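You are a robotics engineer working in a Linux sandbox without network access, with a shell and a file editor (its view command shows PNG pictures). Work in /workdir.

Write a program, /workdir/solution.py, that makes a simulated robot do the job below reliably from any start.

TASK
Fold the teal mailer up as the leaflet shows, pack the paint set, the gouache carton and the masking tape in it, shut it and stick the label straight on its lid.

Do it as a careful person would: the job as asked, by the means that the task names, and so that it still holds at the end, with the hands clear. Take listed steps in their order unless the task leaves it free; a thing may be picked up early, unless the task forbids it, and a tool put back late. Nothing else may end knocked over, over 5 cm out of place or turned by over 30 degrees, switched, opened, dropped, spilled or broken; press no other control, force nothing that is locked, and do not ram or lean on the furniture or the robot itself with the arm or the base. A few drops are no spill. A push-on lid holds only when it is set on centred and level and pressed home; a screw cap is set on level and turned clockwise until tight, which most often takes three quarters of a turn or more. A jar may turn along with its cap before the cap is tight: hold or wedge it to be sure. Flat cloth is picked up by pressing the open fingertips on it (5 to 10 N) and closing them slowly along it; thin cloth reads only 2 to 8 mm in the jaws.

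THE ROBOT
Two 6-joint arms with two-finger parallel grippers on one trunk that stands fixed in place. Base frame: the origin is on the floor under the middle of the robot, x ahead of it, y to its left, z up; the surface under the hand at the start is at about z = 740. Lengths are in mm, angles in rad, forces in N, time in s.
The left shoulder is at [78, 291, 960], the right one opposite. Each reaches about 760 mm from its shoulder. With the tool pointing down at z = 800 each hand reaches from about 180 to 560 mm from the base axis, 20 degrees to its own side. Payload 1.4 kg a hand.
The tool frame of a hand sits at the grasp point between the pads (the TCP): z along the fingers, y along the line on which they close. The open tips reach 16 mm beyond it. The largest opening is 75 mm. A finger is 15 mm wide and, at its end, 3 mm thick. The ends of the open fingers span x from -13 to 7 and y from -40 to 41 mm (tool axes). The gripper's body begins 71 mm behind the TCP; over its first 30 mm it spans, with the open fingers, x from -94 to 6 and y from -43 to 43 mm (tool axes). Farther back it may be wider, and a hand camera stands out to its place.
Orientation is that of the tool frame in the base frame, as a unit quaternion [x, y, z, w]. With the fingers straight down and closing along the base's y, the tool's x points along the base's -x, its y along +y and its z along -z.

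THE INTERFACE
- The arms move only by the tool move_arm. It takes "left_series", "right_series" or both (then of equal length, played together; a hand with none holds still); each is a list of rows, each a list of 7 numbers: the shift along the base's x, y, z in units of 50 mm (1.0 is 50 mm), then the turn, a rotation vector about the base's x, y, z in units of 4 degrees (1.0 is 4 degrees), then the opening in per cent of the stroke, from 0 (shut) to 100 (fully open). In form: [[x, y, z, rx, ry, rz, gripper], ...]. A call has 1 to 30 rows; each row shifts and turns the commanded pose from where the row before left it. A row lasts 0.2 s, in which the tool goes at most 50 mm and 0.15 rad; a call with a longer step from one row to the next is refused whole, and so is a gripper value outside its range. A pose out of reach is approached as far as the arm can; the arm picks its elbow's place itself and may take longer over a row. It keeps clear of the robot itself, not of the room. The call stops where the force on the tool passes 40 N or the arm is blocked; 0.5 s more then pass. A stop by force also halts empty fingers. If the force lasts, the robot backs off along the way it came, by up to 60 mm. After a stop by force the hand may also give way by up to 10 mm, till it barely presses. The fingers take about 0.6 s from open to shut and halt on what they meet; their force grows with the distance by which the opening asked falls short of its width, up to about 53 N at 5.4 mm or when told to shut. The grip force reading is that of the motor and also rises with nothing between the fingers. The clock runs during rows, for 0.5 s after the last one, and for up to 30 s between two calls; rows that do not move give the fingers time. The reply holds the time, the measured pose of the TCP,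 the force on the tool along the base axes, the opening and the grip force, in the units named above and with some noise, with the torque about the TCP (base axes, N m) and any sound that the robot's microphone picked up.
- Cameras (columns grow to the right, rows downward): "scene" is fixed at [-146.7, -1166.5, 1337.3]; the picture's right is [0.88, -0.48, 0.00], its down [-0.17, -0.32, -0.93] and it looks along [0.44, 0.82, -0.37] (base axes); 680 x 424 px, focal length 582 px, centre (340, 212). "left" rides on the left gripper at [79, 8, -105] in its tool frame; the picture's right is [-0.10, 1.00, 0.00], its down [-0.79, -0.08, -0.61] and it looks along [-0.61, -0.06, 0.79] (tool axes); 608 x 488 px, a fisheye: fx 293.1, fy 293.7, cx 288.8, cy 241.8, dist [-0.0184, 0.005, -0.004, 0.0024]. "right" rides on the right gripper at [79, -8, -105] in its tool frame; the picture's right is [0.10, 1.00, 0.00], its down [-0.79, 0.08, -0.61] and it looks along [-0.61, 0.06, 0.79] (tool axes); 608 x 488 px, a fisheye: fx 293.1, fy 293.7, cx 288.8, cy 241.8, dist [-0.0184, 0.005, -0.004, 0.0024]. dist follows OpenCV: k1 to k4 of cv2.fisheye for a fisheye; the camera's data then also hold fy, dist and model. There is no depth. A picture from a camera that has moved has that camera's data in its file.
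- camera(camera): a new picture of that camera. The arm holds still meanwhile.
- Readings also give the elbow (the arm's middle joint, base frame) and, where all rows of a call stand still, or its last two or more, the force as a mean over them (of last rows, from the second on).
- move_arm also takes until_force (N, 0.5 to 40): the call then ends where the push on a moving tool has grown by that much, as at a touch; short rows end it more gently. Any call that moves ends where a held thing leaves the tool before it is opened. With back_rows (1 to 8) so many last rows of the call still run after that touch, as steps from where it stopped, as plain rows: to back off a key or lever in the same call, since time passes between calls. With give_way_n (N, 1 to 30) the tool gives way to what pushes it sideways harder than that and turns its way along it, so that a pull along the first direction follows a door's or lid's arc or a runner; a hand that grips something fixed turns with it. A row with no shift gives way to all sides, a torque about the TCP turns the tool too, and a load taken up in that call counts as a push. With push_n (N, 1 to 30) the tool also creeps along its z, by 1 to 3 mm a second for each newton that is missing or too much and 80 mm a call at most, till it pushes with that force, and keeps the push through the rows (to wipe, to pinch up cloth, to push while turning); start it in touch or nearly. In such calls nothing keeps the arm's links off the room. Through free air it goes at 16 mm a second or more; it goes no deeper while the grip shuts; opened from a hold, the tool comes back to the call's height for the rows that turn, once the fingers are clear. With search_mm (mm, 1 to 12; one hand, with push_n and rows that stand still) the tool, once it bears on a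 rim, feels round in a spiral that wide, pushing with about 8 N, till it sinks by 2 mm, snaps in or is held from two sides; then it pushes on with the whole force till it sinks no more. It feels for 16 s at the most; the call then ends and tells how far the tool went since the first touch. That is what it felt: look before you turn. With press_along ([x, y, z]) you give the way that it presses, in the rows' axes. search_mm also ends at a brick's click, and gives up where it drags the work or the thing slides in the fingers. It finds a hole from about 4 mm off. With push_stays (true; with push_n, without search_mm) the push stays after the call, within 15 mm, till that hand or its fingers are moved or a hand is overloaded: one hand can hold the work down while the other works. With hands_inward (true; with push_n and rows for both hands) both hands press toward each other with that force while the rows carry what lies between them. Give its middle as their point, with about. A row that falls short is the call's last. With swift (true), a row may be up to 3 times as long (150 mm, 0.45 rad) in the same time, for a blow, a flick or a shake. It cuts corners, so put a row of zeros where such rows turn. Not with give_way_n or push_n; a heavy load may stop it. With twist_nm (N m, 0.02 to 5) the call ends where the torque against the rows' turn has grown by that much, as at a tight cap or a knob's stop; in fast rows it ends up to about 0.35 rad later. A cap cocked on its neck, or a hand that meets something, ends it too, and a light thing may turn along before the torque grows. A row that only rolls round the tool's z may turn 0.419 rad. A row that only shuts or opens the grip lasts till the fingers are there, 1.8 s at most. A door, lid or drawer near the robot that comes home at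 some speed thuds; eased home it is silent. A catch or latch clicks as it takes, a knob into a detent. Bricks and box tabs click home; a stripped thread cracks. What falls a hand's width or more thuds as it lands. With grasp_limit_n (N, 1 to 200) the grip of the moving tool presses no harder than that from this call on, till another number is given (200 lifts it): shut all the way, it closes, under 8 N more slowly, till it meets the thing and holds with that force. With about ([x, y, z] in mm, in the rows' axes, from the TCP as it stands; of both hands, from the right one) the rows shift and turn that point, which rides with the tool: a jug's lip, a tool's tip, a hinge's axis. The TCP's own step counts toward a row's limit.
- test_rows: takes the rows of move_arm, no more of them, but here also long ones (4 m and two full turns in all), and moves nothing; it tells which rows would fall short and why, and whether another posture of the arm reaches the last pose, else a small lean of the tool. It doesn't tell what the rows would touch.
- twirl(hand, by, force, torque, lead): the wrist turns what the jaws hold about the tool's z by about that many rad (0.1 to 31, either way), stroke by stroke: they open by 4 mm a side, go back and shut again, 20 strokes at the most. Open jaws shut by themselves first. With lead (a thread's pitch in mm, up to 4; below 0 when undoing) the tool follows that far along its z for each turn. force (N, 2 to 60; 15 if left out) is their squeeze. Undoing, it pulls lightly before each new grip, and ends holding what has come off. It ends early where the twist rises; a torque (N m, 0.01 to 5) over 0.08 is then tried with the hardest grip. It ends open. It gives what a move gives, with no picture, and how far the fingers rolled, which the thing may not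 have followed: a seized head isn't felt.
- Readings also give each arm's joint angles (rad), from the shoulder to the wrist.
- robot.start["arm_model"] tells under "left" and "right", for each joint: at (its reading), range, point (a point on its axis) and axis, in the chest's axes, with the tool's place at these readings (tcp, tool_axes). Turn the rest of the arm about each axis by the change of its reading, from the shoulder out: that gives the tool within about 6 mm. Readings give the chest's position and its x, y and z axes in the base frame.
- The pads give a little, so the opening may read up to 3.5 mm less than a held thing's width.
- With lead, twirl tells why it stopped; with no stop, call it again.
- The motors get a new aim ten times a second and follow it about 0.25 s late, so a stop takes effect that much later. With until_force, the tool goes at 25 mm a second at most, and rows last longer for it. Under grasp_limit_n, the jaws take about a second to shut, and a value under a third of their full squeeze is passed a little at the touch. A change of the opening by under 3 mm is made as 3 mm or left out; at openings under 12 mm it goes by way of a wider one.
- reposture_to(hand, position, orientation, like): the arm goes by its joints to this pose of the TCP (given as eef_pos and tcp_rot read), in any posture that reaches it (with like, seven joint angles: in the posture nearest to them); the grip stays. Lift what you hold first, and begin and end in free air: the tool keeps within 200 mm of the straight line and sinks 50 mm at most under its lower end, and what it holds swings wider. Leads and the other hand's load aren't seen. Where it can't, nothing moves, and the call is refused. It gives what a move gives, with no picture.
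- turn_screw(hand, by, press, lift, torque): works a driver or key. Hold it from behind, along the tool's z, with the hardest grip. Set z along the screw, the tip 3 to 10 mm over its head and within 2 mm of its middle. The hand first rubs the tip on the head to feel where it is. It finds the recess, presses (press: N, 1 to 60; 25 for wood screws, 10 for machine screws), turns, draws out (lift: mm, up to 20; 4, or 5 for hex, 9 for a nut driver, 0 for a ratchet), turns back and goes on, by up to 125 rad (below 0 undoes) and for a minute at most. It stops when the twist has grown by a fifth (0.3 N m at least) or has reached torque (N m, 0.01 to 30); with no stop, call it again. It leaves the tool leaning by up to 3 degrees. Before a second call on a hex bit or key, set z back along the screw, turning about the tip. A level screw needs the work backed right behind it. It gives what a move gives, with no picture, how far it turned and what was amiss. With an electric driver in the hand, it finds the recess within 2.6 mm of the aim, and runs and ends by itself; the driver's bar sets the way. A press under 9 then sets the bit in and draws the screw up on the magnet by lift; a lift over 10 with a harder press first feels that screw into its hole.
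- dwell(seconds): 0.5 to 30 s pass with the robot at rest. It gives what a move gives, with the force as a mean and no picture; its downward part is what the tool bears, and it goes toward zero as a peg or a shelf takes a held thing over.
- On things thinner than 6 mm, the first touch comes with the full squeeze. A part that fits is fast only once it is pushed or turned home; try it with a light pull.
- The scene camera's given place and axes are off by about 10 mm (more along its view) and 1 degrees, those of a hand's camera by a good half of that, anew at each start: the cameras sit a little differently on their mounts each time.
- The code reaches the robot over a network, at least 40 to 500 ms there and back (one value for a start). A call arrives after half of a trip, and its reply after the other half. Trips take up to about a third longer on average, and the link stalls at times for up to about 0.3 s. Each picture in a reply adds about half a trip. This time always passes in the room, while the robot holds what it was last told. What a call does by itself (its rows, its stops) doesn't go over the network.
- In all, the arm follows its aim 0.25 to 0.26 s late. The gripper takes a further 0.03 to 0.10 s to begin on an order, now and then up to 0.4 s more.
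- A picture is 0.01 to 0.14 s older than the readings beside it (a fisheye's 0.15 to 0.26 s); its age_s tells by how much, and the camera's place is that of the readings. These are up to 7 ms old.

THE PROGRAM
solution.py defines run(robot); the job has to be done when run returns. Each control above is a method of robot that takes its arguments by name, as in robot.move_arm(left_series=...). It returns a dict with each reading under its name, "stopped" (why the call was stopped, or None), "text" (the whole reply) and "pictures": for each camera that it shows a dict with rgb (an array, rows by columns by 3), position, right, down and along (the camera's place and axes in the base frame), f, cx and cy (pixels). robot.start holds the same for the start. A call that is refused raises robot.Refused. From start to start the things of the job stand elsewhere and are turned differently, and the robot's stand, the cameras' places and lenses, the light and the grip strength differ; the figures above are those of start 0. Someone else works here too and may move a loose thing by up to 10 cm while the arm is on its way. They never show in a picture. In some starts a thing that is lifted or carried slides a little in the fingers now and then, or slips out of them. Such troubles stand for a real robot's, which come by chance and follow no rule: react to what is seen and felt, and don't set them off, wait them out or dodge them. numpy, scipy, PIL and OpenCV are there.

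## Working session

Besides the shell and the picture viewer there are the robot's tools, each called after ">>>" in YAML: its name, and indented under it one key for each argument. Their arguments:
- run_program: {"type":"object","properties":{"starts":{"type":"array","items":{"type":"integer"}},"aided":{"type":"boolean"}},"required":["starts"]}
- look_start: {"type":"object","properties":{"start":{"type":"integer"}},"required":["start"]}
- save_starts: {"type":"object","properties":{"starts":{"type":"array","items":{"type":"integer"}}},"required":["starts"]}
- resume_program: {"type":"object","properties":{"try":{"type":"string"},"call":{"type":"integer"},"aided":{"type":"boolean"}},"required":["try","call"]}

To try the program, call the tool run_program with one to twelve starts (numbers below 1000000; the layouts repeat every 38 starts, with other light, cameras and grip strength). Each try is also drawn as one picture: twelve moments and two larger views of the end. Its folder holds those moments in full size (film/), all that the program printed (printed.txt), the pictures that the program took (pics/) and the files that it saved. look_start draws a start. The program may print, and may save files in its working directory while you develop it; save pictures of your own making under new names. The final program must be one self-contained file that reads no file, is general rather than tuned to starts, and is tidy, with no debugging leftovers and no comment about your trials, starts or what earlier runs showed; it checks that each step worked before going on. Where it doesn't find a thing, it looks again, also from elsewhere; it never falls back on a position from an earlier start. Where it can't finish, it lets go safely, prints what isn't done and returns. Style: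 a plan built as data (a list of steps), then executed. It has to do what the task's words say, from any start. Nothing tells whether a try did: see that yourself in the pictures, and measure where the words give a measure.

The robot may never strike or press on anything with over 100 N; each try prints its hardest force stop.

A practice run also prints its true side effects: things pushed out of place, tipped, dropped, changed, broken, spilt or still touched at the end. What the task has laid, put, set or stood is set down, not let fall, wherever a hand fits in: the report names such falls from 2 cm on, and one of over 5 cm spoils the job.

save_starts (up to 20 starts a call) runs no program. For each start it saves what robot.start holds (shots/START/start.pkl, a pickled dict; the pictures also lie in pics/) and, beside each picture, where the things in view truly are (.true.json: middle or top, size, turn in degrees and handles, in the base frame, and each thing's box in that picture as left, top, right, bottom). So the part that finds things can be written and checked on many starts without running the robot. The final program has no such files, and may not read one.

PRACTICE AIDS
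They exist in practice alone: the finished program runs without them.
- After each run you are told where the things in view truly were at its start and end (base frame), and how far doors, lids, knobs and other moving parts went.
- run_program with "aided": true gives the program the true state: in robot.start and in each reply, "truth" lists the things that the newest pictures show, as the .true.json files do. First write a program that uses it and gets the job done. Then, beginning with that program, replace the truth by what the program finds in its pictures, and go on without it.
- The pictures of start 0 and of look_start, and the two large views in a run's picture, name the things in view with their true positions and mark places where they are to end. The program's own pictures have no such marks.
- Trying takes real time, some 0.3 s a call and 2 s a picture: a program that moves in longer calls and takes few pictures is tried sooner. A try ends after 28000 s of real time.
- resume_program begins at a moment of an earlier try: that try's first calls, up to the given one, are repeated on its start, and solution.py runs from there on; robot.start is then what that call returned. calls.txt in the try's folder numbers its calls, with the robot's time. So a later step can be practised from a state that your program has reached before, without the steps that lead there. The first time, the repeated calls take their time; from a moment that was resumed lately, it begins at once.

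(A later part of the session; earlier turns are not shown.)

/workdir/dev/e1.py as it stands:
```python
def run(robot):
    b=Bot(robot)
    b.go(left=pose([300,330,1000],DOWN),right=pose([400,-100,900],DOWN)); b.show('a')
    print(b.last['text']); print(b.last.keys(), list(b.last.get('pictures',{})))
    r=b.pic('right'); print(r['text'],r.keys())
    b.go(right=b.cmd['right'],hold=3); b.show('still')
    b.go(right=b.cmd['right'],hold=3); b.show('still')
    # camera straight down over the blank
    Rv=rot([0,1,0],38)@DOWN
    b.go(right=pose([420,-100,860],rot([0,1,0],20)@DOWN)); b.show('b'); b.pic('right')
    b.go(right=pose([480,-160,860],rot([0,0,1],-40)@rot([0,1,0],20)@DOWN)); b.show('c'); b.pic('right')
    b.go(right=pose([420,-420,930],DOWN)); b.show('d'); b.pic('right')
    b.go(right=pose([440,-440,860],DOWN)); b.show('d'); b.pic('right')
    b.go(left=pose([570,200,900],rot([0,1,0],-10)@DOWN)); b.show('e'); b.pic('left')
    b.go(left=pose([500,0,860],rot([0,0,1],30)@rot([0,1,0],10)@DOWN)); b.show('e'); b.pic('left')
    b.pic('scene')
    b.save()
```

```bash
cd /workdir/v3 && cat d1.py d2.py e1.py
```

```text
# ---------------------------------------------------------------- the other things

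def block(length, width, height, corner=0.0):
    """Points round the top and the foot of a block with rounded corners."""
    ring = [np.sign(bearing(a)) * [length / 2 - corner, width / 2 - corner, 0] + corner * bearing(a)
            for a in np.arange(7.5, 360, 15)]
    return np.r_[ring, ring + Z * height]


class Thing:
    """A small rigid thing: its shape, its colour and where it is taken to be."""

    def __init__(self, name, size, corner, colour, squeeze=0):
        self.name, self.size, self.colour, self.squeeze = name, np.array(size, float), colour, squeeze
        self.points, self.round, self.frame = block(*size, corner), corner == size[0] / 2, None

    def alike(self, frame):
        """The frames in which the thing looks as it does in this one."""
        return [frame @ pose(ZERO, turn(Z, yaw)) for yaw in range(0, 360, 30 if self.round else 180)]


class Place:
    """A frame for a hand to work in."""

    def __init__(self, frame):
        self.frame = frame


def tints(picture):
    """Brightness and two colour ratios of each pixel, all taken against the table top's."""
    rgb = cv2.GaussianBlur(picture.rgb, (0, 0), 0.6).astype(np.float32) + 6
    r, g, b = np.moveaxis(rgb, -1, 0)
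    layers = np.log(np.stack([g, r / g, g / b]))
    wood = (r > 1.15 * b) & (r > g) & (g > b)
    wood &= g >= np.percentile(g[wood], 60) if wood.any() else False
    return layers - (np.median(layers[:, wood], 1) if wood.any() else np.array([5.3, 0.15, 0.28]))[:, None, None]


COLOURS = {
    'red': lambda light, warm, yellow: (warm > 0.2) & (yellow < 0.4 * warm - 0.1) & (light > -2.6),
    'blue': lambda light, warm, yellow: (yellow < -0.45) & (yellow < warm - 0.1) & (warm < -0.12) & (light > -2.2),
    'yellow': lambda light, warm, yellow: (yellow > 0.33) & (warm < 0.2) & (light > -1.2),
    'white': lambda light, warm, yellow: (light > -0.35) & (yellow < -0.12) & (warm < 0.01) & (warm > -0.3),
    'table': lambda light, warm, yellow: (light > -0.6) & (np.abs(yellow) < 0.09) & (np.abs(warm) < 0.06),
}
COMPASS = np.array([bearing(a)[:2] for a in range(0, 360, 10)]).T


def patches(picture, colour):
    """The convex outlines of a picture's patches of one colour, also with the blur and the glare that adjoin them."""
    light, warm, yellow = layers = tints(picture)
    mask = np.uint8(COLOURS[colour](*layers))
    if colour == 'white':
        mask = cv2.morphologyEx(mask, cv2.MORPH_OPEN, np.ones((3, 3)))
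    tinted = ((np.abs(yellow) > 0.17) | (np.abs(warm) > 0.14)) & (light > -2.2) & ~is_teal(picture.rgb)
    _, groups = cv2.connectedComponents(cv2.dilate(mask, np.ones((5, 5))))
    found = [(groups == k) & (mask > 0) for k in np.nonzero(np.bincount(groups[mask > 0]) > 30)[0]]
    if colour != 'white':
        found += [ndimage.binary_dilation(patch, iterations=n, mask=tinted) for patch in found for n in (8, 70)]
    return [cv2.convexHull(cv2.findNonZero(np.uint8(patch)))[:, 0].astype(float) for patch in found]


def fit_outline(picture, hull, points, frame, spread=(1e3, 1e3, 0, 0, 0, 1e3)):
    """Moves a frame, within a spread along and about its axes, till the points fill a hull; also gives the misfit in mm."""
    seen = (hull @ COMPASS).max(0)
    scale = norm(frame[:3, 3] - picture.pose[:3, 3]) / picture.focal[0]

    def misfit(x):
        shown = (picture.project(apply(nudged(frame, x[:6] * np.sign(spread)), points)) @ COMPASS).max(0)
        return np.r_[shown - seen + x[6], x / np.r_[np.maximum(spread, 1e-2), 0.7]]

    x = least_squares(misfit, np.zeros(7), loss='soft_l1', max_nfev=15).x
    fit = least_squares(misfit, x, loss='cauchy', max_nfev=10)
    return nudged(frame, fit.x[:6] * np.sign(spread)), np.abs(fit.fun[:len(seen)] - fit.x[6] / 2).mean() * scale


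def find_thing(picture, thing, level, within):
    """The frame of a thing that lies at a height, at a place which passes a test; None if it is not to be seen."""
    best = (2.5, None)
    for hull in patches(picture, thing.colour):
        top = picture.on_level(hull, TABLE + level + thing.size[2] * 0.7)
        (x, y), sides, yaw = cv2.minAreaRect(np.float32(top[:, :2]))
        if 0.7 < max(sides) / thing.size[0] < 2 and within(x, y):
            for angle in [0] if thing.round else (yaw, yaw + 90):
                frame, misfit = fit_outline(picture, hull, thing.points, shifted(on_table(x, y, angle), Z * level))
                best = min(best, (misfit, frame), key=lambda b: b[0])
    return best[1]


# ---------------------------------------------------------------- room on the table

CELL = 10
FLOOR_PLAN = np.stack([*np.mgrid[100:860:CELL, -700:800:CELL], np.full((76, 150), TABLE)], -1)
FEEDER = block(120, 142, 0) + [0, 38, 0]        # with the label that stands out from it, in the label's frame
LABEL_HEIGHT = 75.0


def cells_of(points):
    return (points - FLOOR_PLAN[0, 0])[..., :2] / CELL


def covered_by(*shapes):
    """The cells of the floor plan that lie in the convex hull of one of these sets of points."""
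    cells = np.zeros(FLOOR_PLAN.shape[:2], np.uint8)
    for points in shapes:
        cv2.fillConvexPoly(cells, cv2.convexHull(np.int32(cells_of(points)[:, ::-1] + 0.5)), 1)
    return cells > 0


class Clearance:
    """Tells how far points lie from some cells of the floor plan; below zero inside them."""

    def __init__(self, taken):
        self.field = CELL * (ndimage.distance_transform_edt(~taken) - ndimage.distance_transform_edt(taken) + taken - 0.5)

    def __call__(self, points):
        return ndimage.map_coordinates(self.field, np.moveaxis(cells_of(points), -1, 0), order=1, mode='nearest')


def bare_top(picture, known):
    """The cells that show the table's colour in a picture, with no step in brightness between them and some known cells."""
    layers, uv = tints(picture), np.float32(picture.project(FLOOR_PLAN))
    even = cv2.morphologyEx(cv2.blur(layers[0], (3, 3)), cv2.MORPH_GRADIENT, np.ones((3, 3))) < 0.07
    groups, _ = ndimage.label(ndimage.binary_opening(COLOURS['table'](*layers) & even, np.ones((3, 3))))
    cells = cv2.remap(np.uint16(groups), uv[..., 0], uv[..., 1], cv2.INTER_NEAREST)
    return np.isin(cells, 1 + np.nonzero(np.bincount(cells[known])[1:] > 5)[0])


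class Room:
    """The table top: where its near edge runs, and how far a point is from its other edges and from what has to stay."""

    def __init__(self, pictures, loose, feeder):
        wood = np.any([bare_top(picture, covered_by(*loose, feeder)) for picture in pictures], axis=0)
        top = cv2.morphologyEx(np.uint8(wood | covered_by(*loose)), cv2.MORPH_CLOSE, np.ones((5, 5))) > 0
        x, y, _ = np.moveaxis(FLOOR_PLAN, -1, 0)
        self.edge = np.median(x[wood.argmax(0), 0][wood.any(0)])
        ends = np.where(top | (y < 0), 999, y).min(1)[abs(x[:, 0] - self.edge - 150) < 110]
        self.clear = Clearance(~top & (x > self.edge + 35) | (y > np.percentile(ends, 30)) | covered_by(feeder))

    def station(self, yaw, wish, xs, ys, envelope):
        """The frame, near a wished place, in which the points of an envelope are clear."""
        places = np.array([(x, y, TABLE) for x in range(*xs, 5) for y in range(*ys, 5)])
        crowding = np.maximum(12 - self.clear(places[:, None] + envelope @ turn(Z, yaw).T), 0)
        cost = norm(places[:, :2] - wish, axis=1) + 5 * crowding.max(1) + crowding.sum(1) / 2
        return on_table(*places[cost.argmin(), :2], yaw)


def area(x0, x1, y0, y1):
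    """Points that fill a rectangle."""
    xs, ys = (np.linspace(a, b, int(b - a) // 25 + 2) for a, b in ((x0, x1), (y0, y1)))
    return np.array([(x, y, 0) for x in xs for y in ys])


# The mailer's stations: its yaw, the wished place, the reach of the arms in x and y, and the room it and the hands need.
SIDEWAYS = (0, (390, -20), (370, 430), (-70, 45), np.r_[RIM[::4], area(-100, 70, -200, -110)])
FACING = (-90, (400, 30), (370, 430), (-20, 150), np.r_[area(-200, 305, -90, 90), area(-127, 127, 0, 165)])
CLOSING = (-82, (390, 0), (375, 405), (-20, 40), area(-130, 160, -110, 170))

# Points on a hand, in its tool frame: the camera, the open fingers, the body and the wrist.
HULL = np.r_[[[88, 0, -102], [88, 0, -130], [45, 0, -115]], area(-15, 6, -45, 45),
             area(-94, 6, -43, 43) - 65 * Z, area(-74, -14, -30, 30) - 170 * Z]

# Nooks in the blank's outline in which a fingertip can stand: the place, and the way out.
NOOKS = {'front': ((147, -62, 0), (0.8, -0.6, 0)), 'back': ((147, 62, 0), (0.8, 0.6, 0)),
         'wing': ((106, 116, 0), (1, 0.3, 0)), 'flap': ((84, 220, 0), (0.7, 0.7, 0))}
PAIRS = np.array([(np.array([NOOKS['front'], NOOKS[name]]) * [[[side, 1, 1]], [[-side, 1, 1]]])[::order]
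                  for name in ('back', 'wing', 'flap') for side in SIDES for order in SIDES])


def shoulder(arm):
    """The foot of the axis that the arm swings about."""
    return np.r_[arm.points[0, :2], TABLE]


def off_trunk(T):
    """How far a hand stays from the slab that juts out from the trunk, and from the shoulders on it."""
    x, y, z = apply(T, HULL).T
    slab = np.max([x - 182, abs(y) - 450, z - 890], axis=0)
    return min(*slab, *np.maximum(np.hypot(x - 78, abs(y) - 291) - 75, z - 1010))


def standing(arm, p):
    """The tool pose with the shut fingertips standing at p, leaning only as far as the reach demands."""
    d = p - shoulder(arm)
    tilt = np.clip((norm(d[:2]) - 400) / 4.5, 0, 42)
    R = aim(heading(d), tilt, heading(-d) - 30 * arm.side)
    return pose(p + Z * 7 * sin(tilt) - R @ TIP, R)


def route(arms, room, goods, start, end):
    """The next stretch of the blank's way to a frame: a pair of nooks (left hand, right hand) and frames to pass."""
    steps = np.array([15, 20, 20])
    grid = np.stack(np.mgrid[0:24, -6:10, -13:11], -1) * steps + [yaw_of(end), *end[:2, 3]]
    frames = np.array([on_table(x, y, yaw) for yaw, x, y in grid.reshape(-1, 3)])

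    def places(points):
        return np.einsum('fij,...j->...fi', frames[:, :3, :3], points) + frames[:, :3, 3]

    def short(value, least):
        return np.maximum(least - value, 0)

    outline = places(RIM[RIM_CUT][::3])
    lack = short(np.minimum(room.clear(outline), goods(outline)).min(0), 25) + short(places(Y * 46)[:, 0], room.edge + 70)
    tips = places(PAIRS[:, :, 0] + 8 * PAIRS[:, :, 1])
    lack = lack + short(tips[:, 0, :, 1] - tips[:, 1, :, 1], 180) / 2
    for arm, tip in zip(arms, np.moveaxis(tips, 1, 0)):
        r = norm(tip - shoulder(arm), axis=-1)
        bulk = tip + (tip - shoulder(arm)) @ turn(Z, 30 * arm.side) * (np.interp(r, [400, 560], [55, 10]) / r)[..., None]
        lack += short(r, 240) + short(520, r) + short(tip[..., 0], max(290, room.edge + 15))
        lack += short(room.clear(bulk), 60) + short(goods(tip), 35)
    cost = (1 + (lack / 6) ** 2).reshape(len(PAIRS), *grid.shape[:3])

    lengths = norm(np.stack(np.mgrid[0:1, -1:2, -1:2, -1:2], -1) * [0, 1.5, 1, 1], axis=-1)
    value = np.where((grid == grid[0, 6, 13]).all(-1), cost, 1e9)
    for _ in range(45):
        value = np.minimum(value, cost + ndimage.grey_erosion(value, structure=-lengths, mode='wrap'))
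        value = np.minimum(value, cost + value.min(0) + 15)
        value[:, :, [0, -1]] = value[..., [0, -1]] = 1e9

    offsets = (grid - [yaw_of(start), *start[:2, 3]])
    offsets[..., 0] = wrap(offsets[..., 0])
    node = np.array(np.unravel_index(norm(offsets[:, 1:-1, 1:-1] / steps, axis=-1).argmin(), grid[:, 1:-1, 1:-1].shape[:3])) + [0, 1, 1]
    pair, way = value[(slice(None), *node)].argmin(), []
    for _ in range(60):
        near = (node + np.argwhere(lengths[0] >= 0) - 1) % grid.shape[:3]
        onward = value[(pair, *near.T)] + np.where(lengths > 0, lengths, 1e9).ravel()
        if onward.min() > value[(pair, *node)] - cost[(pair, *node)] + 1e-3:
            break
        node = near[onward.argmin()]
        way.append(frames[np.ravel_multi_index(node, grid.shape[:3])])
    return PAIRS[pair], way or [end]


# ---------------------------------------------------------------- the job

class Job:
    """All that is known about the robot and the things."""

    def __init__(self, robot):
        self.rig, self.mailer = Rig(robot), Mailer()
        self.goods = {thing.name: thing for thing in (
            Thing('gouache carton', (92, 28, 22), 0, 'blue', 8), Thing('paint set', (72, 54, 21), 3, 'red', 22),
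            Thing('masking tape', (50, 50, 19), 25, 'yellow', 8))}
        self.label = Thing('label', (80, 66, 0), 0, 'white')
        self.calibrated, self.room, self.stations, self.work_area, self.aside = False, None, {}, None, {}

    def hands(self, side):
        """The hand on this side of the mailer and the other one, in a frame that has that side at +x."""
        near, far = self.rig.arms[::-side]
        return Hand(self.rig, near, self.mailer, side), Hand(self.rig, far, self.mailer, side)

    def retire(self, arm, end, over=150):
        if not agree(arm.goal(), end, 25, 5):
            self.rig.travel(arm, [shifted(arm.goal(), Z * max(0, TABLE + over - arm.goal()[2, 3])), end])

    def park(self, arm):
        self.retire(arm, pose([270, arm.side * 330, TABLE + 220], aim(0, 0, 180)))

    def stand_by(self, arm, offset=ZERO):
        """Takes a hand to its side of the mailer, from where its camera looks at it."""
        x, y = np.clip(self.mailer.frame[:2, 3], [320, -110], [430, 110])
        askew = np.interp(arm.side * (yaw_of(self.mailer.frame) + 90), [0, 10, 30], [0, 35, 0])
        arm.grip = 0
        self.retire(arm, pose([x - 30 - askew, y + arm.side * 190, TABLE + 215] + offset, aim(-65 * arm.side, 22, 180)))

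    def sight(self, arm, *free):
        """Finds the mailer and the angles of some creases with one hand's camera; gives the picture."""
        for offset in ZERO, np.array([-30, 0, 70]), np.array([20, arm.side * 80, 50]):
            self.stand_by(arm, offset)
            picture = self.rig.look(arm)
            if self.mailer.locate(picture, free):
                return picture
        raise Trouble('the mailer is not to be made out')

    def let_go(self):
        """Brings both hands to safety, whatever they were doing; goods in the jaws are first set down."""
        for arm in sorted(self.rig.arms, key=lambda arm: arm.push[2] < -5):
            hand = Hand(self.rig, arm, Place(on_table(0, 0, 0)))
            with suppress(Trouble):
                hand.move(hand.local(arm.now()), step=8)
                if arm.holding and arm.width > 15:
                    p, R = hand.goal()
                    hand.move((p * [1, 1, 0] + Z * 8, R), step=5, until_force=8)
            arm.holding = False
            with suppress(Trouble):
                hand.move(hand.goal(), grip=min(arm.width + 25 * (arm.width > arm.grip + 0.6), OPEN), rest=3)
            with suppress(Trouble):
                hand.withdraw(55 * (hand.tip()[2] < 200))
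            with suppress(Trouble):
                self.park(arm)


# ---------------------------------------------------------------- getting ready

def calibrate(job):
    """Fits the kinematics of both arms to views of the blank from many postures."""
    rig, mailer, survey = job.rig, job.mailer, Survey(job.rig)

    def view(arm):
        picture = rig.look(arm)
        frame, _, camera = fit_borders(picture, find_blank(picture), {}, (), (15, 3), (30, 20, 12, 6, 3, 2))
        found, shown = agreement(picture, camera, {}, 2)
        if found > max(70, 0.7 * shown):
            slack = 15 if survey.count(arm) >= 3 else 70
            moved = mailer.frame is None or norm(apply(frame, RIM) - apply(mailer.frame, RIM), axis=1).max() > slack
            mailer.frame = survey.add(arm, camera, frame, moved)

    for arm, other in (rig.arms, rig.arms[::-1]):
        job.park(other)
        for (toward, tilt, camera), (out, inward, up) in SURVEY_VIEWS:
            middle = on_table(400, 0, 0)[:3, 3] if mailer.frame is None else apply(mailer.frame, Y * 40)
            middle[:2] = np.clip(middle[:2], [340, -130], [440, 130])
            way = heading(middle - shoulder(arm))
            T = pose(middle + bearing(way) * out + bearing(way - 90 * arm.side) * inward + Z * up,
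                     aim(way - arm.side * toward, tilt, way - arm.side * camera))
            for _ in range(10):
                T = shifted(T, 10 * X * (off_trunk(T) < 25) - 15 * bearing(way) * (arm.leeway(T) < 0.15))
            rig.travel(arm, [T])
            view(arm)
        if survey.count(arm) < 6:
            raise Trouble(f'the {arm.name} camera does not show the blank')
        survey.trim(arm)
    job.calibrated = True


def lookouts(arm):
    """Poses from which a hand's camera overlooks its half of the table."""
    for x, y, z in (290, 120, 290), (280, 340, 290), (290, 550, 290), (400, 450, 270), (410, 230, 270), (410, 60, 270):
        yield pose([x, y * arm.side, TABLE + z], aim(0, 3, 180))


def spy(job, thing, picture, level=0):
    """Looks for one of the goods or for the label on its feeder in a picture."""
    if thing is not job.label:
        frame = find_thing(picture, thing, level, lambda x, y: 120 < x < 760 and -300 < y < 680)
    else:
        frame = find_thing(picture, thing, LABEL_HEIGHT, lambda x, y: 150 < x < 700 and -660 < y < -100)
        if frame is not None:
            def brightness(frame):
                return np.median(picture.sample(picture.project(apply(frame, area(-45, 45, 50, 95)))[None]))

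            frame = min(thing.alike(frame), key=brightness)
            if brightness(frame) > 0.6 * picture.sample(picture.project(frame[:3, 3])[None, None]).max() + 25:
                frame = None
    if frame is not None:
        thing.frame = frame
    return frame is not None


def search(job, arm, things, least=0):
    """Looks from one lookout after another till it has seen these things; gives the pictures."""
    pictures, missing, arm.grip = [], set(things), 0
    for T in lookouts(arm):
        job.rig.cross(arm, T) if not pictures else job.rig.travel(arm, [T])
        pictures.append(job.rig.look(arm))
        missing -= {thing for thing in things if spy(job, thing, pictures[-1])}
        if not missing and len(pictures) >= least:
            return pictures
    raise Trouble('not to be seen: ' + ', '.join(thing.name for thing in missing))


def look_round(job):
    """Maps the table, finds the goods and the label, and chooses the mailer's stations."""
    rig, goods = job.rig, list(job.goods.values())
    pictures = search(job, rig.right, [job.label], 3)
    job.park(rig.right)
    pictures += search(job, rig.left, goods, 3)
    loose = [job.mailer.points()] + [apply(thing.frame, block(*thing.size + 30)) for thing in goods]
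    job.room = Room(pictures, loose, apply(job.label.frame, FEEDER))
    job.stations = {name: job.room.station(*needs) for name, needs in
                    (('sideways', SIDEWAYS), ('facing', FACING), ('closing', CLOSING))}
    sideways, facing, _ = job.stations.values()
    disc = block(430, 430, 0, 215)
    job.work_area = Clearance(covered_by(
        np.r_[apply(sideways, np.r_[RIM, disc, area(-40, 50, 260, 315)]), apply(facing, np.r_[disc, area(-255, 0, -60, 90)])]))
```

```bash
cd /workdir/v3 && cat e2.py
```

```text
# ---------------------------------------------------------------- handling the goods

GRIP_HEIGHT = 7.0
PACKING_GRIPS = [(tilt, 0) for tilt in (12, 20, 28)]
MOVING_GRIPS = [(tilt, roll) for tilt in (-32, -24, 0, 12, 28, 40) for roll in (0, -10, 10)]


def grip_pose(frame, grip, up=0):
    """The tool pose that takes a thing across its width; a grip is a tilt along the thing and a roll across it."""
    R = turn(X, grip[1]) @ aim(0, grip[0], 180)
    return frame @ pose(Z * (GRIP_HEIGHT + up + abs(grip[1]) / 3) - R @ TIP, R)


def best_grip(job, thing, frame, grips):
    """How good the best grip on a thing at a frame is, the frame in which it is taken, and the grip."""
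    others = Clearance(covered_by(*[apply(other.frame, other.points) for other in job.goods.values() if other is not thing]))
    fingers = np.array([(x, side * (thing.size[1] / 2 + 16), 0) for x in (-8, 22) for side in SIDES])

    def merit(frame, grip):
        poses = [grip_pose(frame, grip, up) for up in (0, 60)]
        body = apply(poses[0], area(-94, 0, -43, 43) - 72 * Z)
        room = min(others(apply(frame, fingers)).min(), job.room.clear(body).min() + 25, *[4 * off_trunk(T) - 20 for T in poses])
        return min(job.rig.left.leeway(*poses), 0.4) - (abs(grip[0]) + 2 * abs(grip[1])) / 200 + min(room, 0) / 40

    return max(((merit(F, grip), F, grip) for F in thing.alike(frame) for grip in grips), key=lambda option: option[0])


def pick(job, thing, grips):
    """Takes up one of the goods with the left hand; gives the grip."""
    rig, arm = job.rig, job.rig.left
    for _ in range(4):
        _, frame, grip = best_grip(job, thing, thing.frame, grips)
        arm.grip = OPEN
        rig.cross(arm, grip_pose(frame, grip, 60), 140)
        if not spy(job, thing, rig.look(arm)):
            search(job, arm, [thing])
        seen = min(thing.alike(thing.frame), key=lambda F: norm(difference(F, frame)[1]))
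        if agree(seen, frame, 15, 16) and arm.goal()[2, 3] < TABLE + 120:
            break
    else:
        raise Trouble(f'the {thing.name} does not stay in place')
    hand = Hand(rig, arm, Place(seen))
    p, R = hand.local(grip_pose(seen, grip))
    opening = min(thing.size[1] + 24, OPEN)
    hand.move((p + Z * 28, R, ZERO, opening), step=15, rest=1)
    hand.move((p, R), step=8, rest=1)
    hand.move((p, R), grip=0, rest=7, grasp_limit_n=thing.squeeze)
    if not -7 < arm.width - thing.size[1] < 4:
        raise Trouble(f'the jaws shut to {arm.width:.0f} mm on the {thing.name}')
    arm.holding = True
    hand.move((p + Z * 38, R))
    return grip


def put(job, thing, frame, grip, over, gap):
    """Sets the thing in the left hand down at a frame, and opens the jaws by a gap."""
    arm = job.rig.left
    hand = Hand(job.rig, arm, Place(frame))
    p, R = hand.local(grip_pose(frame, grip))
    hand.go(p + Z * over, R, back=0)
    hand.move((p + Z * 12, R), step=12, rest=1)
    hand.move((p, R, -Z), step=4, rest=1)
    arm.holding, thing.frame = False, frame
    hand.move((p, R), grip=min(arm.width + gap, OPEN), rest=5)
    hand.move((p + Z * max(over, 55), R), step=12)


def in_the_way(job):
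    """The goods that lie where the mailer is to be folded, or that cannot be gripped for packing, the nearest first."""
    def hinders(thing):
        if thing in job.aside and agree(thing.frame, job.aside[thing], 20, 181):
            return False
        return job.work_area(apply(thing.frame, thing.points)).min() < 0 or best_grip(job, thing, thing.frame, PACKING_GRIPS)[0] < 0.02

    return sorted(filter(hinders, job.goods.values()), key=lambda thing: norm(thing.frame[:3, 3] - shoulder(job.rig.left)))


def set_aside(job):
    """Moves the nearest of the goods that are in the way to a free place."""
    arm, thing = job.rig.left, in_the_way(job)[0]
    grip = pick(job, thing, MOVING_GRIPS)
    others = Clearance(covered_by(job.mailer.points(), *[
        apply(other.frame, other.points) for other in job.goods.values() if other is not thing]))
    x, y, _ = thing.size / 2
    shapes, grips = [area(-x, x, -y - more, y + more) for more in (0, 25)], [grip, PACKING_GRIPS[0]]

    def crowding(frame):
        body, fingers = (apply(frame, points) for points in shapes)
        r = norm(frame[:3, 3] - shoulder(arm))
        lack = [10 - job.work_area(body).min(), 25 - job.room.clear(fingers).min(), 15 - others(fingers).min(),
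                70 - job.room.clear(apply(frame, [X * 60])).min(), max(job.room.edge + 25, 215) - body[:, 0].min(), r - 470, 230 - r,
                *[18 - off_trunk(grip_pose(frame, g)) for g in grips]]
        return 10 * np.maximum(lack, 0).sum() + abs(frame[1, 3] - 380) + abs(r - 350) / 2

    frames = [on_table(x, y, heading([x, y] - shoulder(arm)[:2]) + more)
              for x in range(260, 561, 20) for y in range(200, 601, 20) for more in (-30, 0, 30)]
    job.aside[thing] = next(F for F in sorted(frames, key=crowding) if arm.leeway(*[grip_pose(F, g) for g in grips]) > 0.15)
    put(job, thing, job.aside[thing], grip, 38, 16)
    arm.grip = OPEN
    if not spy(job, thing, job.rig.look(arm)):
        search(job, arm, [thing])


# ---------------------------------------------------------------- folding

FRONT_EARS, BACK_EARS = ([(name, side) for side in SIDES] for name in ('front ear', 'back ear'))
LID = ['back', 'lid', 'flap']


def is_at(job, station):
    """Looks whether the mailer lies at a station."""
    mailer = job.mailer
    arm = job.rig.left if station == 'sideways' and mailer.frame[1, 3] > 20 else job.rig.right
    job.stand_by(job.rig.arms[arm is job.rig.left])
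    job.sight(arm, *LID * (station != 'sideways'))
    return agree(mailer.frame, job.stations[station], 18, 4)


def carry_blank(job):
    """Slides the blank a stretch of its way, between two fingertips that stand in opposite nooks of its outline."""
    rig, start = job.rig, job.mailer.frame
    goods = Clearance(covered_by(*[apply(thing.frame, thing.points) for thing in job.goods.values()]))
    pair, frames = route(rig.arms, job.room, goods, start, job.stations['sideways'])
    seats, end = pair[:, 0], frames[-1]
    inward = np.outer(SIDES, unit(seats[1] - seats[0]))

    def ways(*stops, pulls=(ZERO, ZERO)):
        return {arm: [(standing(arm, apply(F, seat + out * off + Z * z)), F[:3, :3] @ d * squeeze - 2 * Z * (z == 0) + pull, 0)
                      for F, off, z, squeeze in stops] for arm, (seat, out), d, pull in zip(rig.arms, pair, inward, pulls)}

    def lags(frame):
        tips, wanted = np.array([apply(arm.now(), TIP) for arm in rig.arms]), apply(frame, seats)
        spin = turn(Z, heading(wanted[1] - wanted[0]) - heading(tips[1] - tips[0]))
        return (apply(about(tips.mean(0), spin), tips) - tips + (wanted - tips).mean(0)) * [1, 1, 0]

    for arm, ((T, _, _),) in ways((start, 16, 40, 0)).items():
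        arm.point, arm.grip = TIP, 0
        rig.cross(arm, T, 110)
    rig.move(ways((start, 16, 10, 0), (start, 16, 0, 0)), step=10, rest=1)
    rig.move(ways((start, 0, 0, 3.5)), step=6, rest=1)
    drags = np.array([2.5, 2.5])
    for frame in frames + [end] * 3:
        ahead = np.array([capped(lag / 10, 1) for lag in lags(frame)])
        if frame is end and norm(ahead, axis=1).max() < 0.5:
            break
        rig.move(ways((frame, 0, 0, 3.5), pulls=ahead * drags[:, None]), step=12)
        more = [lag @ way / (way @ arm.give() @ way + 1) for arm, lag, way in zip(rig.arms, lags(frame), ahead)]
        drags = np.clip(drags + np.clip(more, -2, 2), 0, 8)
    end = shifted(end, -lags(end).mean(0))
    rig.move(ways((end, 0, 0, 0), (end, 16, 4, 0), (end, 16, 50, 0)), step=15)
    job.mailer.frame = end


def arc(crease, out, angle, r):
    """A point r from a crease on the outer face of a panel at this angle, the face's normal and the way up the panel."""
    up = bearing(out) * cos(angle) + Z * sin(angle)
    normal = Z * cos(angle) - bearing(out) * sin(angle)
    return np.r_[crease, BOARD / 2] + up * r - normal * BOARD / 2, normal, up


def pad(R, out, opening):
    """The end of the pad of the finger that lies toward a bearing."""
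    return TIP + Y * np.sign(R[:, 1] @ bearing(out)) * opening / 2


def prise(hand, crease, out, width, R, push, top):
    """Presses a pad against a flat panel's cut edge and takes it up by friction, so that a gap stays under it."""
    edge, _, n = arc(crease, out, 0, width)
    hand.work_with(pad(R, out, 45))
    hand.go(edge + n * 10 + Z * 10, R, 60, grip=45)
    hand.move((edge + n * 9, R, -4 * Z), (edge, R, -3 * n - 4 * Z), (edge, R, -push * n - 3 * Z), step=4, rest=1)
    hand.work_with(hand.point + R.T @ (edge - hand.tip()))
    stayed = hand.stroke([(*arc(crease, out, top * k / 5, width), R) for k in range(1, 6)], 110 / width, push / 2, push)
    p = hand.tip()
    hand.move((p, R), (p + n * 25 + Z * 2, R), (p + n * 50 - Z * 15 * (width > 100), R))
    if not stayed:
        raise Trouble('the pad slid off the edge')


def front_stands(job):
    job.sight(job.rig.right, 'front', *FRONT_EARS)
    return job.mailer.angles['front'] > 74


def raise_front(job):
    """The left hand holds the base down; the right one gets under the front wall and folds it far over."""
    (hand, holder), angles, crease = job.hands(1), job.mailer.angles, (-26, -56.5)

    def axes(angle):
        return aim(90, np.interp(angle, [90, 150], [28, 45]), 180)

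    holder.press((-26, 18, BOARD), aim(270, 50, 180), (0, -5, -25))
    if angles['front'] < 8:
        prise(hand, crease, 270, 54.5, aim(90, 9, 180), 12, 27)
    R = axes(0)
    hand.work_with(pad(R, 270, 20))
    hand.go(np.array([-26, -121, 12]), R, 30, back=0, grip=20)
    hand.move(([-26, -121, 2], R, -3 * Z), ([-26, -107, 2], R, 5 * Y - 2 * Z), step=4, rest=1)
    hand.stroke([(*arc(crease, 270, angle, r), axes(angle)) for angle, r in (
        (15, 49), (30, 47), (45, 44), (65, 42), (85, 42), (105, 42), (122, 42), (136, 42), (146, 43), (155, 44), (163, 45))], 3, 18)
    hand.move(*[(arc(crease, 270, angle, 44)[0], axes(angle)) for angle in (150, 120, 95, 75)], ([-26, -100, 80], R), step=12)
    holder.withdraw(60)
    job.park(holder.arm)
    angles.update(dict.fromkeys(FRONT_EARS, -40), front=87)


def back_stands(job):
    job.sight(job.rig.right, *LID, 'front')
    return job.mailer.angles['back'] > 70


def raise_back(job):
    """The right hand holds the base down; the left one lifts flap, lid and back wall, and folds the wall far over."""
    (holder, hand), angles, crease = job.hands(1), job.mailer.angles, (0, 56.5)

    def axes(angle):
        return aim(270, np.interp(angle, [55, 120], [72, 40]), 180)

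    holder.press((0, -21, BOARD), aim(90, 11, 180), (0, 3, -20))
    if angles['back'] < 24:
        R = aim(270, 35, 180)
        if spot('flap', angles, 46, 0)[0][2] < 12:
            prise(hand, (0, 95), 90, 172.5, aim(270, 14, 180), 8.5, 34)
        hand.work_with(pad(R, 90, 40))
        hand.go(np.array([0, 280, 10]), R, 60, grip=40)
        hand.move(([0, 280, 5], R), ([0, 250, 5], R), step=5, rest=1)
        if hand.tip()[1] > 264:
            raise Trouble('the finger does not get under the flap')
        hand.move(*[(p, R, n) for p, n, _ in (arc(crease, 90, angle, r) for angle, r in (
            (5, 192), (15, 190), (30, 188), (45, 186), (60, 186), (75, 186), (88, 186)))], step=25, rest=5)
        hand.move(*[(arc(crease, 90, angle, r)[0], R) for angle, r in ((65, 190), (45, 195), (42, 250))], step=25)
    hand.work_with(TIP)
    hand.go(np.array([0, 290, 70]), axes(50), back=0, grip=0)
    hand.move(([0, 140, 28], axes(50)), (arc(crease, 90, 45, 46)[0], axes(50)), step=15)
    hand.stroke([(*arc(crease, 90, angle, 47), axes(angle)) for angle in (60, 75, 90, 105, 115, 125, 133, 140)], 3, 14)
    hand.wait(6)
    hand.move(*[(arc(crease, 90, angle, 44)[0], axes(angle)) for angle in (140, 120, 90, 65)],
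              ([0, 150, 50], axes(55)), ([0, 260, 70], axes(55)), step=12)
    holder.withdraw(110)
    job.park(hand.arm)
    angles.update(back=77, lid=-14, flap=0)


def hold_front(job, hand, over=110):
    """Pinches the front wall with the hand that comes from -x."""
    hand.pinch((-35, -58, 32), turn(X, 3) @ aim(0, 25, 180), 36, (0.8, 4.5), over)
    job.mailer.angles['front'] = 87


def leave_front(job, hand):
    p, R = hand.goal()
    hand.move((p, R), step=8)
    hand.move((p, R), grip=36, rest=3)
    hand.move((p + [-25, 0, 60], R), (p + [-110, 0, 70], R))
    job.stand_by(hand.arm)


def turn_to_face(job):
    """Turns the mailer by its front wall till that wall faces the robot."""
    _, hand = job.hands(1)
    job.park(job.rig.right)
    hold_front(job, hand, 260)
    hand.shove(job.stations['facing'])
    leave_front(job, hand)


def ears_in(job, side):
    ears = [('front ear', side), ('back ear', side)]
    job.sight(job.hands(side)[0].arm, *LID, 'front', *ears)
    return all(job.mailer.angles[ear] > 78 for ear in ears)


def fold_ear(job, hand, side, wall):
    angles, name, end = job.mailer.angles, wall + ' ear', 1 if wall == 'back' else -1
    first = min(angles[name, side], 50)

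    def at(angle, force=0):
        p, n, _ = spot((name, 1), {**angles, (name, 1): angle}, 36, end * 84)
        if wall == 'back':
            R = lean(np.interp(angle, [30, 160], [45, 25]), np.interp(angle, [60, 140], [30, 42]))
        else:
            R = lean(25, np.interp(angle, [-50, 40, 100, 155], [5, 18, 18, 0]))
        return p - n * np.interp(angle - first, [0, 60], [14, 6]), R, n * force

    p, R, _ = at(first - 20)
    hand.work_with(TIP)
    hand.go(p + ([40, 0, 0] if wall == 'back' else [0, -12, 0]), R, 110, back=0, grip=0)
    hand.move((p, R), *[at(angle, np.interp(angle, [0, 170], [1, 3])) for angle in np.linspace(first, 172, 8)],
              step=10, rest=12 if wall == 'back' else 2)
    p, R, _ = at(135)
    hand.move(at(172), at(135), (p + [10, 0, 45], R), step=12)
    angles[name, side] = 90


def fold_ears(job, side):
    """The far hand holds the front wall upright; the near one strokes both ears of its side in."""
    hand, holder = job.hands(side)
    hold_front(job, holder)
    holder.push(-15 * Z)
    job.sight(hand.arm, *LID)
    for wall in 'front', 'back':
        if job.mailer.angles[wall + ' ear', side] <= 78:
            fold_ear(job, hand, side, wall)
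    job.stand_by(hand.arm)
    leave_front(job, holder)


def side_wall(side):
    return [(name, side) for name in ('outer', 'top', 'inner')]


def wall_rolled(job, side):
    job.sight(job.hands(side)[0].arm, *LID, ('outer', side))
    return job.mailer.angles['outer', side] > 82


def hold_back_ear(job, hand, watcher):
    """Pins the mailer with the fingertips on its base and a back ear between them.

    A side wall rolls over only while the back wall is just short of upright. So the ear is first pulled down to its stop,
    and then gripped anew at such a height that the fingertips land a little before the ear would.
    """
    angles = job.mailer.angles

    def pulling(angle, force=0):
        p = spot(('back ear', 1), {'back': angle, ('back ear', 1): 90}, 31, 71.5)[0]
        return p * [0, 1, 1] + 90 * X, lean(0, np.interp(angle, [60, 90], [15, 32])), -force * Z

    def wall():
        job.sight(watcher.arm, *LID)
        return angles['back']

    p, R, _ = pulling(angles['back'])
    hand.work_with(TIP)
    hand.go(p + 4 * X, R, 110, back=50, grip=46)
    hand.move((p, R), grip=0, rest=7, grasp_limit_n=10)
    hand.move(pulling(angles['back'], 1), pulling((angles['back'] + 90) / 2, 5), pulling(90, 14), step=4, rest=1)
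    hand.push(-4 * Z)
    wanted, seat, R = np.clip(wall() - 4.5, 85.5, 88.5), np.array([90, 25, 6.0]), lean(0, 19)
    for _ in range(4):
        hand.push(-3 * Z)
        hand.push(-3 * Z, grip=14, rest=3)
        hand.move((seat, R, -4 * Z), step=4, rest=2)
        short, seat[2] = wanted - wall(), hand.tip()[2]
        aimed = height = seat[2] + 0.55 * max(short, 0)
        for _ in range(4):
            hand.move(([*seat[:2], aimed], R), rest=1)
            if hand.tip()[2] > height - 0.8:
                break
            aimed += 0.6 * (height - hand.tip()[2])
        hand.push(ZERO, grip=0, rest=4, grasp_limit_n=200)
        if not 0.8 < hand.arm.width < 5:
            raise Trouble('the back ear is not in the jaws')
        hand.move((seat, turn(X, short) @ R, -22 * Z), step=4, rest=1)
        if abs(wall() - wanted) < 3:
            break


def hold_side(hand, p=(90, -5, 28), R=lean(0, 25), force=12):
    """Pinches a finished side wall and presses it down."""
    hand.pinch(p, R, 38, (6.5, 13), back=50)
    hand.push(-force * Z)


def scoop_up(hand, holder):
    """The far hand tips the mailer, so that the near one gets under the flat side panel and raises it."""
    def scoop(outer, top, inner, tilt, force):
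        edge, n, _ = spot(('inner', 1), dict(zip(side_wall(1), (outer, top, inner))), 53, -5)
        slope = max(outer + top + inner, 99 - tilt)
        along = np.array([cos(slope), 0, sin(slope)])
        return edge - 20 * along - 3 * np.cross(along, Y), lean(tilt, 25), n * force

    (p, R), hold, tipped, low = holder.goal(), holder.arm.push, about(-93 * X, turn(Y, -5)), lean(42, 25)
    holder.move((apply(tipped, p), tipped[:3, :3] @ R, -5 * Z), step=8, rest=2)
    hand.go(np.array([222, -5, 16]), low, 110, back=20, grip=0)
    hand.move(([222, -5, 11], low), ([196, -5, 10], low), step=5, rest=1)
    hand.rig.move({**holder.way((p, R, hold + X)), **hand.way(scoop(10, 6, 4, 42, 0.7))}, step=6, rest=2)
    hand.move(*[scoop(*stop) for stop in (
        (22, 11, 6, 44, 1.2), (38, 15, 8, 46, 1.5), (55, 18, 8, 46, 1.5), (72, 20, 8, 44, 2), (88, 22, 9, 42, 2))], step=7, rest=2)


def fork(x, z, opening, tilt, inward, down):
    """A stop with the jaws astride a side wall and the inner fingertip at x and z."""
    middle = np.array([x, -5, z]) + opening / 2 * np.array([cos(tilt), 0, -sin(tilt)])
    return middle, lean(tilt, 28), -inward * X - down * Z, opening


def draw_down(hand):
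    """Squeezes a rolled wall just so hard that its tabs stand over their slots, and draws it down till they click."""
    R = lean(0, 28)
    for squeeze in 24, 32, 20:
        hand.move(([90, -5, 17], R), step=4)
        hand.move(([90, -5, 17], R), grip=0, rest=7, grasp_limit_n=squeeze)
        hand.move(([90, -5, 9], R, -24 * Z), rest=4)
        hand.move(([90, -5, 11], R), rest=2)
        if hand.rig.clicks:
            break
        hand.move(([90, -5, 11], R), grip=16, rest=3)
    hand.let_go(34, 70)


def roll_wall(job, side):
    """One finger backs the outer wall while the other rolls the inner wall over; then they draw it down till it clicks."""
    (hand, holder), angles = job.hands(side), job.mailer.angles
    anchor, _ = job.hands(-side)
    if angles['outer', -side] > 80:
        hold_side(anchor)
        job.sight(hand.arm, *LID)
    else:
        job.sight(anchor.arm, *LID)
        hold_back_ear(job, anchor, hand)
    hand.work_with(TIP)
    scoop_up(hand, holder)
    job.rig.clicks = 0
    for stop in ((70, 80, 45, 36, 2, 1), (58, 68, 53, 32, 2.5, 2), (52, 58, 48, 24, 3, 3), (53, 45, 43, 14, 3, 4),
                 (57, 33, 38, 6, 3, 4), (63, 22, 32, 2, 3, 4), (68, 13, 30, 0, 2, 3)):
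        hand.move(fork(*stop), step=5, rest=1)
        if hand.tip()[2] > hand.goal()[0][2] + 25:
            hand.move(fork(70, 85, 45, 36, 0, 0), fork(150, 110, 45, 36, 0, 0), step=10)
            raise Trouble('the inner wall does not roll over')
    draw_down(hand)
    job.stand_by(hand.arm)
    holder.let_go(34, 70)
    job.stand_by(holder.arm)
    angles.update(zip(side_wall(side), (90, 82, 98)), back=89, front=89)
    angles['front ear', side] = angles['back ear', side] = 90


def latch_wall(job, side):
    hand, _ = job.hands(side)
    hand.go(np.array([89, -5, 17]), lean(0, 28), back=65, grip=38)
    draw_down(hand)


def move_tray(job):
    """Slides the tray by a side wall to where it is to be packed and shut."""
    hand, _ = job.hands(1)
    hold_side(hand, force=1)
    hand.shove(job.stations['closing'])
    hand.let_go(38, 60)


def on_flap(angles, lid, flap):
    """The pinch on the tuck flap, for the hand that comes from -x, with the lid and the flap at these angles."""
    p, n, _ = spot('flap', {**angles, 'lid': lid, 'flap': flap}, 18, -30)
    return p + n * BOARD / 2, turn(X, max(angles['back'] + lid + flap - 90, 0)) @ aim(0, 25, 180)


def hold_flap(job, hand, x):
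    """Pinches the tuck flap from above, stands the lid nearly upright and draws the tray to a distance from the robot."""
    angles, station = job.mailer.angles, job.stations['closing']
    hand.pinch(*on_flap(angles, angles['lid'], angles['flap']), 60, (0.8, 4.5), 260, 50)
    angles.update(back=90, lid=-8, flap=8)
    job.mailer.frame = on_table(x, station[1, 3], yaw_of(station))
    hand.move(on_flap(angles, -8, 8), step=8, rest=1)


def wing_in(job, side):
    job.sight(job.hands(side)[0].arm, 'lid', 'flap', ('wing', side))
    return job.mailer.angles['wing', side] > 82


def fold_wing(job, side):
    """The far hand holds the lid by its flap; the near one strokes the wing far over."""
    (hand, holder), angles = job.hands(side), job.mailer.angles

    def at(angle):
        p, n, up = spot(('wing', 1), {**angles, ('wing', 1): angle}, 35, 177.7)
        R = lean(np.interp(angle, [30, 160], [40, 28]), np.interp(angle, [20, 140], [15, 42]))
        return p - n * np.interp(angle, [0, 60, 130, 170], [10, 4, 4, 0]), n, up, R

    hold_flap(job, holder, 375)
    holder.push(-12 * spot('lid', angles, 50, 0)[2])
    job.sight(hand.arm, 'lid', 'flap')
    p, n, _, R = at(0)
    hand.work_with(TIP)
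    hand.go(p - n * 12 + 40 * X, R, 150, back=0, grip=0)
    hand.move((p - n * 12, R))
    hand.stroke([at(angle) for angle in (10, 35, 60, 85, 110, 130, 150, 168)], 2, 3)
    p, _, _, R = at(85)
    hand.move(*[at(angle)[::3] for angle in (168, 150, 120, 85)], (p + [50, -10, 20], R), step=12)
    job.stand_by(hand.arm)
    holder.let_go(40, 60)
    job.stand_by(holder.arm)
    angles.update({('wing', side): 93, 'lid': -12, 'flap': 5})


def fold_flap(job):
    """The left hand holds the tray; the right one lays the lid back and folds the flap far over."""
    (holder, hand), angles = job.hands(-1), job.mailer.angles
    job.sight(hand.arm, 'lid', 'flap')
    hold_flap(job, hand, 394)
    job.sight(holder.arm, 'lid', 'flap')
    hold = np.array([90, -28, 40]), lean(1, 31)
    hold_side(holder, *hold, force=1)
    job.mailer.frame = shifted(job.mailer.frame, 18 * X)
    job.rig.move({**holder.way((*hold, -8 * Z)), **hand.way(on_flap(angles, -20, 45))}, step=8)
    for bends in (-40, 85), (-55, 115), (-65, 135), (-70, 150):
        hand.move(on_flap(angles, *bends), step=12)
    hand.wait(10)
    if hand.arm.width < 0.8:
        raise Trouble('the flap slipped out of the jaws')
    hand.move(on_flap(angles, -55, 115), on_flap(angles, -40, 90), step=12, rest=1)
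    hand.let_go(40, 70)
    job.stand_by(hand.arm)
    holder.let_go(36, 50)
    job.stand_by(holder.arm)
    angles.update(lid=-37, flap=88)
```

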